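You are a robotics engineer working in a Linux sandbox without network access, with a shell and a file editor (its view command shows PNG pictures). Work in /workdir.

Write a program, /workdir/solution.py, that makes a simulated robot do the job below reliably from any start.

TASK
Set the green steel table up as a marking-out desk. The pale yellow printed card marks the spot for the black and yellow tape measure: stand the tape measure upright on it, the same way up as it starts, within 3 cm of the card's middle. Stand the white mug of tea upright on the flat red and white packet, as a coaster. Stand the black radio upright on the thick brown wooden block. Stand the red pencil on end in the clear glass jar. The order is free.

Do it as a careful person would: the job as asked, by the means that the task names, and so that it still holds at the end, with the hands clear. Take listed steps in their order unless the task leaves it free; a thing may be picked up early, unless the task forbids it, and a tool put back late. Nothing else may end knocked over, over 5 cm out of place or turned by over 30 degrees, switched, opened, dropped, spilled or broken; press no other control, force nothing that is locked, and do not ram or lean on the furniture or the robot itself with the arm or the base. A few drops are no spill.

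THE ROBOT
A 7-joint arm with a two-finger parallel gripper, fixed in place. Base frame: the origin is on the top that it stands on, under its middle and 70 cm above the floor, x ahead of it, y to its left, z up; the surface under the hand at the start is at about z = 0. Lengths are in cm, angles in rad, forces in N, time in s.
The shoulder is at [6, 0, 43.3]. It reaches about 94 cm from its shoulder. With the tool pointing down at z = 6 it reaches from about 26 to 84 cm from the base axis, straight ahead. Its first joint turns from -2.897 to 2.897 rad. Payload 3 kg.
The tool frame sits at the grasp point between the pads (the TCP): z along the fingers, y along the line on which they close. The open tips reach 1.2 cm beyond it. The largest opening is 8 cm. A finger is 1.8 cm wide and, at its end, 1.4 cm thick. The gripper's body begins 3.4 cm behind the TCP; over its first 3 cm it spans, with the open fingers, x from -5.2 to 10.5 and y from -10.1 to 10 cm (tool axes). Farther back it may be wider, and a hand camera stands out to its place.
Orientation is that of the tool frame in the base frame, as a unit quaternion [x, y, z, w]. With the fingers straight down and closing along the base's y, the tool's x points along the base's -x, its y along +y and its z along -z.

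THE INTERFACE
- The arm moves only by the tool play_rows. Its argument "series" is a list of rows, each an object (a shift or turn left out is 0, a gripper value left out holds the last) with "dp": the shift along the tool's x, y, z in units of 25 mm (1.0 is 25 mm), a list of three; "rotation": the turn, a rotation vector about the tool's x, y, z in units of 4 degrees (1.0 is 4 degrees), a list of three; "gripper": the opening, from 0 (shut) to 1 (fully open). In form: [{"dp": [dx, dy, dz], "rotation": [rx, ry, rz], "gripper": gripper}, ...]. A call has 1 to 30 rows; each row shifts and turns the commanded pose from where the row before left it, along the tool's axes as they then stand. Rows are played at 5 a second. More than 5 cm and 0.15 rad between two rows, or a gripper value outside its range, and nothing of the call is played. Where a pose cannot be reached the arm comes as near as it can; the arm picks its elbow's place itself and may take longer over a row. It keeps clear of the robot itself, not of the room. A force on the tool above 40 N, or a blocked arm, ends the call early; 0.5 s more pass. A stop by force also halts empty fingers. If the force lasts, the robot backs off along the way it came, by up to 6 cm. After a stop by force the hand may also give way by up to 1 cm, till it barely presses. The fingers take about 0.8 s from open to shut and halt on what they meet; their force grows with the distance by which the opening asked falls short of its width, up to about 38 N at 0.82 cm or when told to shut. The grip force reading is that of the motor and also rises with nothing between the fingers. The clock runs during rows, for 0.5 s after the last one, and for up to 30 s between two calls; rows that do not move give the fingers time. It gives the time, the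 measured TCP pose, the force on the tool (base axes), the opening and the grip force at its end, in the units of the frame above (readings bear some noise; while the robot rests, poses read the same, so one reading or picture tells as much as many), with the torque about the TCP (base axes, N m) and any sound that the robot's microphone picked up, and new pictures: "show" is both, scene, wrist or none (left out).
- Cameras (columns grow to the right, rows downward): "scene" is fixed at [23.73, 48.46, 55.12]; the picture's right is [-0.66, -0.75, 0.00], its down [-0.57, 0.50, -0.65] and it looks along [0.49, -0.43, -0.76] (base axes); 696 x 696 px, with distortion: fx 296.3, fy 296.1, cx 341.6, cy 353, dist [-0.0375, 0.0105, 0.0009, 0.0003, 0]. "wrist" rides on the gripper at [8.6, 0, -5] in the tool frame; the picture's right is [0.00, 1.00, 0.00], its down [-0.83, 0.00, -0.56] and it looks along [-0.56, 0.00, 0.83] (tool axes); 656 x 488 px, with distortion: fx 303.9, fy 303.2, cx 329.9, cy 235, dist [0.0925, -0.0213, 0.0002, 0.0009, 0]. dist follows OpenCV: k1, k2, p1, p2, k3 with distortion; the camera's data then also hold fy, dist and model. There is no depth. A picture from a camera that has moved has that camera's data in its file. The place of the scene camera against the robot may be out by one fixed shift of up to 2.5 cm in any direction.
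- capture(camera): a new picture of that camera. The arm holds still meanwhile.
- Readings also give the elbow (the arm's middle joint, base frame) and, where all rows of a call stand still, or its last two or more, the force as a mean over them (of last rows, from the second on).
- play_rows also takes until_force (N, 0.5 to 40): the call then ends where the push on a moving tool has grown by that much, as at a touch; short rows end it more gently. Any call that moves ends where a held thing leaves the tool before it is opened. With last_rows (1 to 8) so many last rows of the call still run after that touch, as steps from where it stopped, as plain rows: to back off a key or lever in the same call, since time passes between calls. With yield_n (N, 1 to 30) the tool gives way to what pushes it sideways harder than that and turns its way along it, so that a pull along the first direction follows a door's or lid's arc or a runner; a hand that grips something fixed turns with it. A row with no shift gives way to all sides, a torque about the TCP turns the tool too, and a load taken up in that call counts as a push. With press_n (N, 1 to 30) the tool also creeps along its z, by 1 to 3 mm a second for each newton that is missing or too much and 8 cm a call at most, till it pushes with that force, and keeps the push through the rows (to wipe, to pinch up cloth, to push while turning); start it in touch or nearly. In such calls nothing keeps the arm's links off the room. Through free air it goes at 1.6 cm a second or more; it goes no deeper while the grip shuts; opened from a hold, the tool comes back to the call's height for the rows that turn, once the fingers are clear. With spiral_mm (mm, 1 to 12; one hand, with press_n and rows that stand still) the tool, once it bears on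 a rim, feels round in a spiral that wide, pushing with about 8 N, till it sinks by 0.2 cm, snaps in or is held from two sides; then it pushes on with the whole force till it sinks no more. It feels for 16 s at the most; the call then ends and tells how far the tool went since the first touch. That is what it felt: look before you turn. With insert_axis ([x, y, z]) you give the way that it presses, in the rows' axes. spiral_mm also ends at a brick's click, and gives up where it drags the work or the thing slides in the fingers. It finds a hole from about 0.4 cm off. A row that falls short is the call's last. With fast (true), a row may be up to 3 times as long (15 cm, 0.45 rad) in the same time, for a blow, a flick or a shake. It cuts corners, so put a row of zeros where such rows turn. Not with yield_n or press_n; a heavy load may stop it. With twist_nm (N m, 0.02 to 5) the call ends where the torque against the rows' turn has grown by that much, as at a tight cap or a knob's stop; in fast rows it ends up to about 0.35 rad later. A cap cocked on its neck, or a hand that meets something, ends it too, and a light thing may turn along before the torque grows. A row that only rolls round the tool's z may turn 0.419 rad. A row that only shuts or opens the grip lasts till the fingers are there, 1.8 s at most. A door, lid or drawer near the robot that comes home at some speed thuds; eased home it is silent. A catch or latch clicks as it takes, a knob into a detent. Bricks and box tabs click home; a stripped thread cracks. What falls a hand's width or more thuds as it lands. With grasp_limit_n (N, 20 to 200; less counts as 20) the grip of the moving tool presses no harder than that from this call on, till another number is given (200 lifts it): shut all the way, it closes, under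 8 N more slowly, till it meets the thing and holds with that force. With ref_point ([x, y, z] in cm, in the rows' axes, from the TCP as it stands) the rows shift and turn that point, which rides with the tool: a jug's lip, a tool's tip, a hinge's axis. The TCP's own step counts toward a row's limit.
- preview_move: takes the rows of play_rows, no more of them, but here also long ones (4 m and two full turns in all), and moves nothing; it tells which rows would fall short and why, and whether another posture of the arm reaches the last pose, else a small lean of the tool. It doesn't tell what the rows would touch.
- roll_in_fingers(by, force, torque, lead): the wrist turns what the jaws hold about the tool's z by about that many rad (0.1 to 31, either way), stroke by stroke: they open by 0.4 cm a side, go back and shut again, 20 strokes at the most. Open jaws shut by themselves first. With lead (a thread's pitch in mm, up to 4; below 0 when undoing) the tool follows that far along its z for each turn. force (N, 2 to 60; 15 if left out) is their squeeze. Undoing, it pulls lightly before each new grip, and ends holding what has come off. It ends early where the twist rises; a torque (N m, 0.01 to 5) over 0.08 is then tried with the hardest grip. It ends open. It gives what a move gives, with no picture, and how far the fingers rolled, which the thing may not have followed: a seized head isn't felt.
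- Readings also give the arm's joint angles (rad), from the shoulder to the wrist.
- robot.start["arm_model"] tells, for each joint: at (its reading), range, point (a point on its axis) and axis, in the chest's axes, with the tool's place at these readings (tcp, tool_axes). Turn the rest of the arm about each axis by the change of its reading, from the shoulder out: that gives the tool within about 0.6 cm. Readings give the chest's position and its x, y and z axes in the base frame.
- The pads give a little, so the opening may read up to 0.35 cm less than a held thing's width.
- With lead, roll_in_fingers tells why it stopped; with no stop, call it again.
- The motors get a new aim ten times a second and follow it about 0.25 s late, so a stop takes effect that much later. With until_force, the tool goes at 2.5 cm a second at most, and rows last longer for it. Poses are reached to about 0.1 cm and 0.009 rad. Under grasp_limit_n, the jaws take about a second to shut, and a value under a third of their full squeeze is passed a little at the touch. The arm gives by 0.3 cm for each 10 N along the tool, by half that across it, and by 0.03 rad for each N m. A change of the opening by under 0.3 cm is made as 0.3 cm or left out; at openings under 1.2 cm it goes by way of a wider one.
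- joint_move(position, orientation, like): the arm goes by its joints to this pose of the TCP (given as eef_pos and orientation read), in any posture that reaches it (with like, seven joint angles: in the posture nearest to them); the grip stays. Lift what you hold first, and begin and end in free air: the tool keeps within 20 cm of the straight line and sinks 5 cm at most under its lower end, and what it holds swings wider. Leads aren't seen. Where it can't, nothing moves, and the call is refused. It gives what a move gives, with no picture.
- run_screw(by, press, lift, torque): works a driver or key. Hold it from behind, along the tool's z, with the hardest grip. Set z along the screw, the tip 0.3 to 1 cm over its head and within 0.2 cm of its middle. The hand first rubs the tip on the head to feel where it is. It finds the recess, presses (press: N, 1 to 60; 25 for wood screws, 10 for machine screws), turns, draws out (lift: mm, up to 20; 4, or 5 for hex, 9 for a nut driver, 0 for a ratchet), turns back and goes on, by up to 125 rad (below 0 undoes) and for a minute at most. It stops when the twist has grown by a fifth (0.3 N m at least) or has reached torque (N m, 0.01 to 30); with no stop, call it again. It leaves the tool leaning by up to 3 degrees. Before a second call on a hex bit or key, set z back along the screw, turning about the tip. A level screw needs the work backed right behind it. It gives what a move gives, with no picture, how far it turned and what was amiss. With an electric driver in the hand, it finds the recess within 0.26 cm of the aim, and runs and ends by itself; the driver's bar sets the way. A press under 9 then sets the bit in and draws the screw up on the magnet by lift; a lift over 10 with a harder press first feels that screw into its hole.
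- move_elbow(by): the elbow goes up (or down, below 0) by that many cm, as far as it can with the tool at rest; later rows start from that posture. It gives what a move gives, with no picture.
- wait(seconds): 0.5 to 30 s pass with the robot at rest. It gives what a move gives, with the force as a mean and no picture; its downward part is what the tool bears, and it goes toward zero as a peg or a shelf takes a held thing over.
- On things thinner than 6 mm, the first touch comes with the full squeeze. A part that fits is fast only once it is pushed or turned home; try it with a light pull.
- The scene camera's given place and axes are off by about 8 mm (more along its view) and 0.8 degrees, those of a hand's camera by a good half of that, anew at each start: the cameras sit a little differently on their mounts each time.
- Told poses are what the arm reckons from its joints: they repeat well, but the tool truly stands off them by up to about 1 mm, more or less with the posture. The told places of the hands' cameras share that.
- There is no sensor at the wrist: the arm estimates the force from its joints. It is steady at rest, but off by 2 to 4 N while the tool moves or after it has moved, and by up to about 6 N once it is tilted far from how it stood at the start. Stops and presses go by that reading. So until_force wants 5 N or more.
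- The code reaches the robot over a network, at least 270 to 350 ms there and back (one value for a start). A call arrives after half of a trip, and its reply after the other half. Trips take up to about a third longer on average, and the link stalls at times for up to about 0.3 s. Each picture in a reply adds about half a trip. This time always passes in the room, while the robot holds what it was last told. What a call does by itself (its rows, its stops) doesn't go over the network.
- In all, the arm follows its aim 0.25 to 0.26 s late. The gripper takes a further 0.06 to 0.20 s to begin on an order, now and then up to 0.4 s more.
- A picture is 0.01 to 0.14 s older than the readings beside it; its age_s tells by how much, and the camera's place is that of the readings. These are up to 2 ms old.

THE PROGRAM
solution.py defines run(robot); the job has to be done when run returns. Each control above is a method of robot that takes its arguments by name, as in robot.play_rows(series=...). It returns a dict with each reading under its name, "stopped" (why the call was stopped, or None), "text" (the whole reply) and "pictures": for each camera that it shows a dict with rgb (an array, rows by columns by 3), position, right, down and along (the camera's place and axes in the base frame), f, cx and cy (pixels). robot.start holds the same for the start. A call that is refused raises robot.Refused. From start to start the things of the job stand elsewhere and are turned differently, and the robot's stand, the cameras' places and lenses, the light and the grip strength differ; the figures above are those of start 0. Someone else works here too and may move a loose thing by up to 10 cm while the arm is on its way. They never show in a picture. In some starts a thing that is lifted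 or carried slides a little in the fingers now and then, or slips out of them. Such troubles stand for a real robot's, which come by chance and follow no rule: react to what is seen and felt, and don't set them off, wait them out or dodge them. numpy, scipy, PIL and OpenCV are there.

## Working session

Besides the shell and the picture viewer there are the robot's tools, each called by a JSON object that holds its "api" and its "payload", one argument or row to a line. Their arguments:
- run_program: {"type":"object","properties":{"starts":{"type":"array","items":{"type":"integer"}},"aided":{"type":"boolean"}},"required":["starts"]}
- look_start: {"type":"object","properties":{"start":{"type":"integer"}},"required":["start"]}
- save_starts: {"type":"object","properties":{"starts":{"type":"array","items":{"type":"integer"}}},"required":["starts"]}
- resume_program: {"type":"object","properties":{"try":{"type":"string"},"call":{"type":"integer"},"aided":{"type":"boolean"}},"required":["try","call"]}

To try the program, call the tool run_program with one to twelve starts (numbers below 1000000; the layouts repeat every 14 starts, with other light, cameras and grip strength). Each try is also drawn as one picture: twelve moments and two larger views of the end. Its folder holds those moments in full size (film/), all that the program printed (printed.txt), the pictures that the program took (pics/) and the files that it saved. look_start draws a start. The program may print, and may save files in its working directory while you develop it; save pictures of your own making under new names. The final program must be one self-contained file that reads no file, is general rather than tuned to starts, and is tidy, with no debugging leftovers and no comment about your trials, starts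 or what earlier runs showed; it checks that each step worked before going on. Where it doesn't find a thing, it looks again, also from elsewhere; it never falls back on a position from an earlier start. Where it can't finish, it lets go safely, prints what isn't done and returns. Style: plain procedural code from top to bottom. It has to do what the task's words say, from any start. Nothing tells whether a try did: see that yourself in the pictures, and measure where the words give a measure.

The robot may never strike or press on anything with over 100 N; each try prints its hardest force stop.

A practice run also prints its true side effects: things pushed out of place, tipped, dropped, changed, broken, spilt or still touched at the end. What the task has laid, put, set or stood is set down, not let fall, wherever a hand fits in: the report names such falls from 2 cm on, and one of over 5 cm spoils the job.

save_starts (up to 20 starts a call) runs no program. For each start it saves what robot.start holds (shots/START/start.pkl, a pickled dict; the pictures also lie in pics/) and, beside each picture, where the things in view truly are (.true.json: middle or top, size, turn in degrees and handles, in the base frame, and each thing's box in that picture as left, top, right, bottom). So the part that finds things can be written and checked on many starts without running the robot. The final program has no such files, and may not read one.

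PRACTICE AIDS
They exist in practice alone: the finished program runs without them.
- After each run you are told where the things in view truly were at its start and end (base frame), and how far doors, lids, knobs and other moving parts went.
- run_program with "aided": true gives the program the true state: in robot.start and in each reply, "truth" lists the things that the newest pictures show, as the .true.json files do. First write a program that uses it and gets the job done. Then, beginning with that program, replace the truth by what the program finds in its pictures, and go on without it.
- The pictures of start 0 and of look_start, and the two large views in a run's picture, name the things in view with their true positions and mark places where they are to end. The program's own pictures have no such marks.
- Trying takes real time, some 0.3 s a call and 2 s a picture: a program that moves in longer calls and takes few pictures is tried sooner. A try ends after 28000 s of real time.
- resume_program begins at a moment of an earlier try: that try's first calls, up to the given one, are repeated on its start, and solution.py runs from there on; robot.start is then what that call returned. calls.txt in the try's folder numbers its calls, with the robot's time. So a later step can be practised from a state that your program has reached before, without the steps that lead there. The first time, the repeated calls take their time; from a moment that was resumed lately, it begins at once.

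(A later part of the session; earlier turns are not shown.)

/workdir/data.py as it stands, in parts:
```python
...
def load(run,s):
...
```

```bash
cd /workdir && cat > u90.py <<'E'
import glob,json,sys,numpy as np
Rc=np.array([[0,1,0],[-0.83,0,-0.56],[-0.56,0,0.83]]).T
def tcp(f):
    j=json.load(open(f)); R=np.array([j['right'],j['down'],j['along']]).T@np.linalg.inv(Rc)
    return np.array(j['position'])-R@np.array([8.6,0,-5])
for d in sys.argv[1:]:
    out=[];prev=True
    for f in sorted(glob.glob(d+'/pics/*_wrist.json')):
        p=tcp(f); n=int(f.split('/')[-1][:3])
        if p[2]>33:
            if not prev: out.append('|')
            prev=True
        else:
            if n: out.append(f"{p[2]:.0f}" if not prev else f"#{n}({p[0]:.0f},{p[1]:.0f}) {p[2]:.0f}"); prev=False
    print(d[-3:],'L%d'%(int(d[-3:])%14),' '.join(out))
E
python3 u90.py $(for s in $(seq 350 373); do ls -d runs/05[34]_start$s; done | awk '{s=substr($0,length($0)-2); print (s%14), $0}' | sort -n | cut -d' ' -f2)
```

```text
350 L0 #25(45,20) 11 6 2 10 21 | #54(49,-4) 16 12 7 9 12 10 | #85(63,43) 26 22 17 19 25 23 | #115(37,-14) 14 9 5 6 7 5 |
364 L0 #26(44,21) 11 6 2 | #43(46,24) 11 6 2 7 21 | #70(50,-4) 16 12 7 9 12 10 | #100(63,43) 26 22 17 19 25 23 | #128(37,-14) 14 9 5 6 7 5 |
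351 L1 #19(31,-30) 11 6 2 4 21 | #53(32,-65) 14 9 5 6 6 7 5 | #88(58,-57) 16 12 7 9 12 10 | #119(36,11) 26 21 17 18 25 23 |
365 L1 #18(31,-30) 11 6 2 4 21 | #50(32,-65) 14 9 5 6 6 7 5 | #85(58,-57) 16 12 7 9 12 10 | #118(36,11) 26 21 17 18 25 23 |
352 L2 #26(63,28) 11 6 2 11 21 | #57(84,4) 16 12 7 9 12 10 | #93(25,28) 26 21 17 18 25 23 | #122(87,-7) 13 8 4 6 7 4 |
366 L2 #23(63,28) 11 6 2 11 21 | #52(25,28) 26 21 17 18 18 25 23 | #82(84,4) 16 12 7 9 12 10 | #118(88,-5) 13 9 5 7 8 5 |
353 L3 #23(55,23) 11 6 2 10 21 | #56(81,10) 16 12 7 9 12 10 | #86(23,24) 26 22 17 19 25 23 | #115(83,-12) 14 9 5 6 7 5 |
367 L3 #23(55,23) 11 6 2 10 21 | #56(81,10) 16 12 7 9 12 10 | #86(23,24) 26 22 17 19 25 23 | #119(83,-12) 14 9 5 6 7 5 |
354 L4 #18(40,-14) 11 6 2 5 21 | #49(42,12) 26 21 17 18 25 23 | #79(70,-53) 15 11 7 7 | #96(70,-53) 17 12 8 10 13 11 | #127(54,-58) 14 9 5 6 | #147(49,-51) 14 9 5 7 5 |
368 L4 #23(40,-14) 11 6 2 5 21 | #53(42,12) 26 21 17 18 25 23 | #83(54,-58) 14 9 5 6 | #106(71,-52) 15 11 7 7 | #122(67,-53) 17 12 8 10 13 13 | #153(49,-51) 14 9 5 7 5 |
355 L5 #25(20,45) 11 6 11 6 2 4 21 | #61(14,74) 27 22 18 19 26 24 | #100(47,17) 14 9 5 6 7 5 | #130(33,13) 17 12 8 9 12 10 |
369 L5 #21(20,45) 11 6 2 12 21 | #50(47,17) 14 9 5 6 7 5 | #83(33,13) 17 12 8 9 9 12 10 | #114(14,74) 27 22 18 19 26 23 |
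356 L6 #25(69,25) 11 6 2 4 21 21 | #60(88,13) 17 12 8 10 10 13 11 | #95(30,33) 26 21 17 18 25 23 | #125(76,-8) 14 9 5 6 7 5 |
370 L6 #23(69,24) 11 6 2 4 21 | #54(88,13) 17 12 8 10 10 13 11 | #87(30,33) 26 21 17 18 18 25 23 | #116(76,-8) 14 9 5 6 7 5 |
357 L7 #25(59,32) 26 22 17 19 25 24 | #63(55,21) 11 6 2 5 21 | #90(31,-38) 16 12 7 9 12 10 | #120(16,-28) 13 9 5 6 | #142(57,-27) 14 9 5 6 7 5 |
371 L7 #26(59,33) 26 22 17 19 25 24 | #67(55,22) 11 6 2 5 21 | #94(31,-38) 16 12 7 9 | #113(35,-34) 16 12 7 12 10 | #137(16,-28) 14 9 5 6 7 5 |
358 L8 #18(66,-31) 11 6 2 4 21 | #49(41,-54) 16 12 7 9 12 10 | #85(40,8) 26 21 17 18 25 23 | #113(43,-47) 14 9 5 6 7 5 |
372 L8 #18(66,-32) 11 6 2 4 21 | #49(41,-54) 16 12 7 9 12 10 | #85(40,7) 26 21 17 18 25 23 | #112(43,-47) 14 9 5 6 7 5 |
359 L9 #19(41,-41) 11 6 2 | #34(41,-41) 11 6 2 10 11 21 | #64(63,-59) 17 12 8 10 13 11 | #94(41,1) 26 21 17 18 18 28 23 | #122(47,-59) 14 9 5 7 5 |
373 L9 #19(41,-41) 11 6 2 9 10 21 | #50(63,-59) 17 12 8 10 13 11 | #81(41,1) 26 21 17 18 18 28 23 | #110(47,-59) 14 9 5 7 5 |
360 L10 #18(43,0) 26 21 17 18 25 23 | #50(53,-17) 11 6 2 10 21 | #78(69,-46) 16 12 7 9 12 10 | #109(48,-32) 14 9 5 6 7 5 |
361 L11 #19(53,-23) 11 6 2 21 | #46(63,-53) 16 12 7 9 12 10 | #82(36,4) 26 21 17 18 25 23 | #111(42,-43) 14 9 5 7 5 |
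362 L12 #19(41,-15) 11 6 2 11 11 21 | #51(39,-62) 16 12 7 9 | #71(40,-59) 16 12 7 | #85(31,10) 27 22 18 19 26 24 | #118(39,-58) 16 12 7 13 11 | #146(22,-63) 14 9 5 6 7 5 |
363 L13 #20(74,-27) 11 6 2 12 21 | #50(42,-65) 14 9 5 7 5 | #79(60,-62) 17 12 8 10 13 11 | #110(36,-6) 26 21 17 18 25 23 |
```

```bash
cd /workdir && cat > u91.py <<'E'
import glob,sys,cv2,numpy as np
rows=[]
for spec in sys.argv[2:]:
    s,a=spec.split(':'); d=glob.glob(f'runs/05[34]_start{s}')[0]
    fs=[f for f in sorted(glob.glob(d+'/pics/*_wrist.png')) if int(f.split('/')[-1][:3])>=int(a)][:5]
    ims=[]
    for f in fs:
        im=cv2.resize(cv2.imread(f),(328,244)); cv2.putText(im,s+' #'+f.split('/')[-1][:3],(4,18),0,0.6,(0,255,255),2); ims.append(im)
    rows.append(np.hstack(ims))
cv2.imwrite(sys.argv[1],np.vstack(rows))
E
python3 u91.py v/a.png 364:30 359:23 362:55 371:98
python3 u91.py v/b.png 357:124 354:131 368:87 362:75
for s in 364:30:44 359:23:35 362:55:72 371:98:114 357:124:143 354:131:148 368:87:104; do IFS=: read a b c <<<$s; echo -n "$a: "; sed -n "${b},${c}p" runs/05[34]_start$a/calls.txt | awk '{printf "%s@%s%s ", $1,$2,substr($4,1,1)}'; echo; done
```

```text
364: 30@90.6j 31@91.6p 32@123.3j 33@123.6p 34@127.0p 35@128.1p 36@131.5p 37@132.5p 38@135.6p 39@136.6p 40@139.1p 41@140.7p 42@143.7p 43@144.7p 44@147.1p 
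359: 23@78.4j 24@79.5p 25@112.2j 26@112.5p 27@115.9p 28@117.0p 29@120.4p 30@121.5p 31@124.7p 32@125.7p 33@128.1p 34@129.8p 35@135.4p 
362: 55@178.3p 56@205.2j 57@205.6p 58@208.7p 59@209.7p 60@213.2p 61@214.3p 62@217.6p 63@218.7p 64@221.1p 65@223.2p 66@227.4p 67@230.0j 68@231.0p 69@254.5j 70@254.9p 71@258.0p 72@259.1p 
371: 98@284.6p 99@287.9p 100@289.0p 101@291.3p 102@293.4p 103@295.0p 104@297.6p 105@299.3p 106@301.8p 107@303.4p 108@304.4p 109@306.2p 110@310.7p 111@311.8p 112@313.8p 113@316.5p 114@320.5p 
357: 124@346.2p 125@347.2p 126@351.0p 127@352.1p 128@355.2p 129@356.3p 130@358.6p 131@360.2p 132@362.0p 133@363.1p 134@365.5p 135@366.7p 136@368.4p 137@370.8p 138@372.4p 139@373.5p 140@375.1p 141@379.8p 142@380.9p 143@383.1p 
354: 131@355.0p 132@356.0p 133@359.4p 134@360.4p 135@363.6p 136@364.6p 137@366.9p 138@368.3p 139@369.9p 140@372.3p 141@373.9p 142@376.4p 143@378.0p 144@379.0p 145@380.6p 146@385.3p 147@386.3p 148@388.5p 
368: 87@251.8p 88@260.1j 89@261.1p 90@266.9j 91@267.2p 92@270.9p 93@271.9p 94@275.5p 95@276.6p 96@280.0p 97@281.1p 98@283.5p 99@288.1p 100@289.2p 101@291.3p 102@294.0p 103@298.3p 104@300.4j 
```

View /workdir/v/a.png

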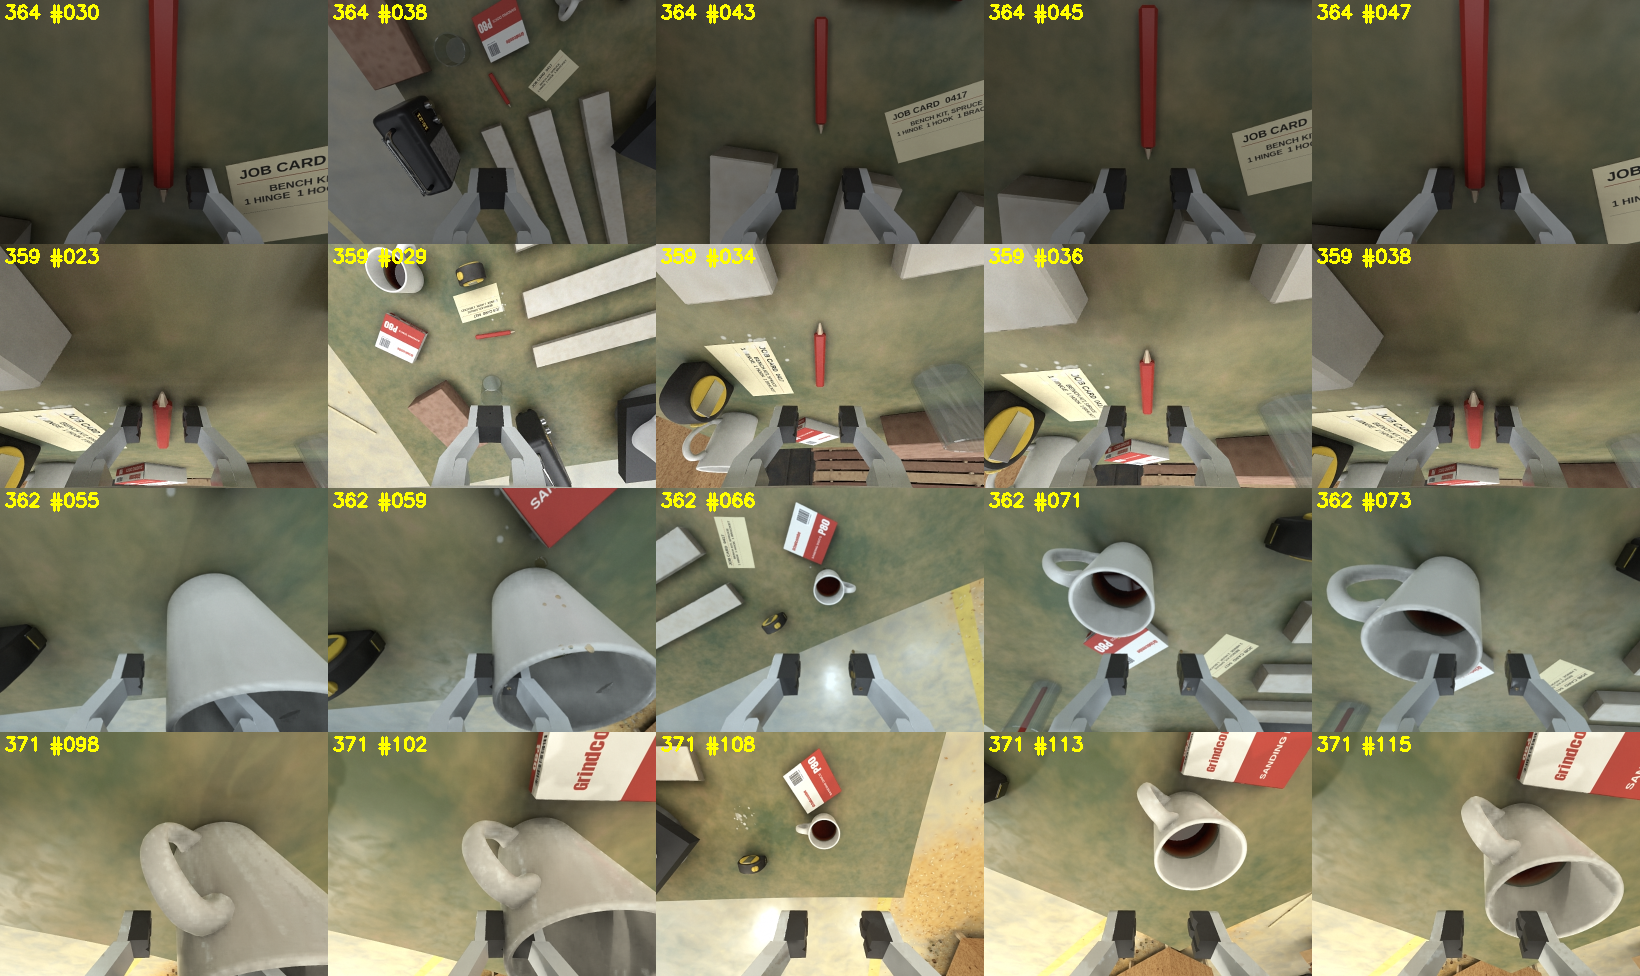

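View /workdir/v/b.png

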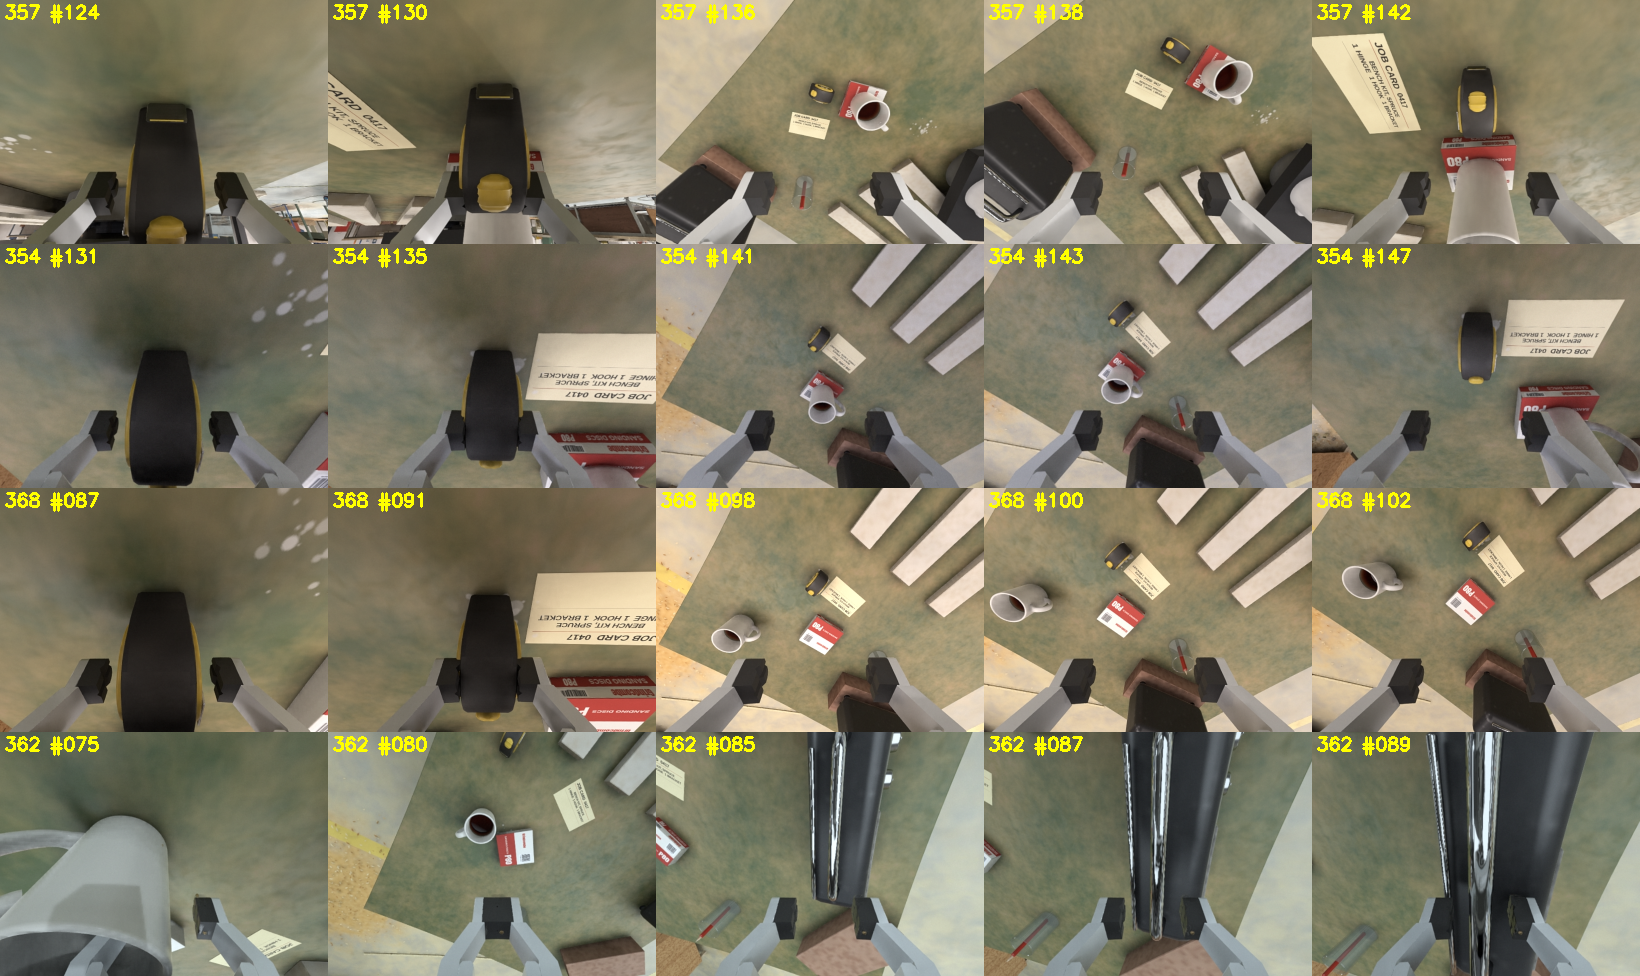

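```bash
cd /workdir && for d in runs/053_start* runs/054_start*; do cmp -s $d/solution.py solution.py && echo -n "same "; done; echo; grep -c -E "dev\.txt|pickle|shuffle" solution.py; tail -5 solution.py
```

```text
same same same same same same same same same same same same same same same same same same same same same same same same 
0
            print(f"Not done: the open fingers do not come free of the {name}.")
            break
    for name, target in TARGET.items():
        if not (name in seen and in_place(name)):
            print(f"Not done: the {name} is not seen standing in its place at the {target}.")
```

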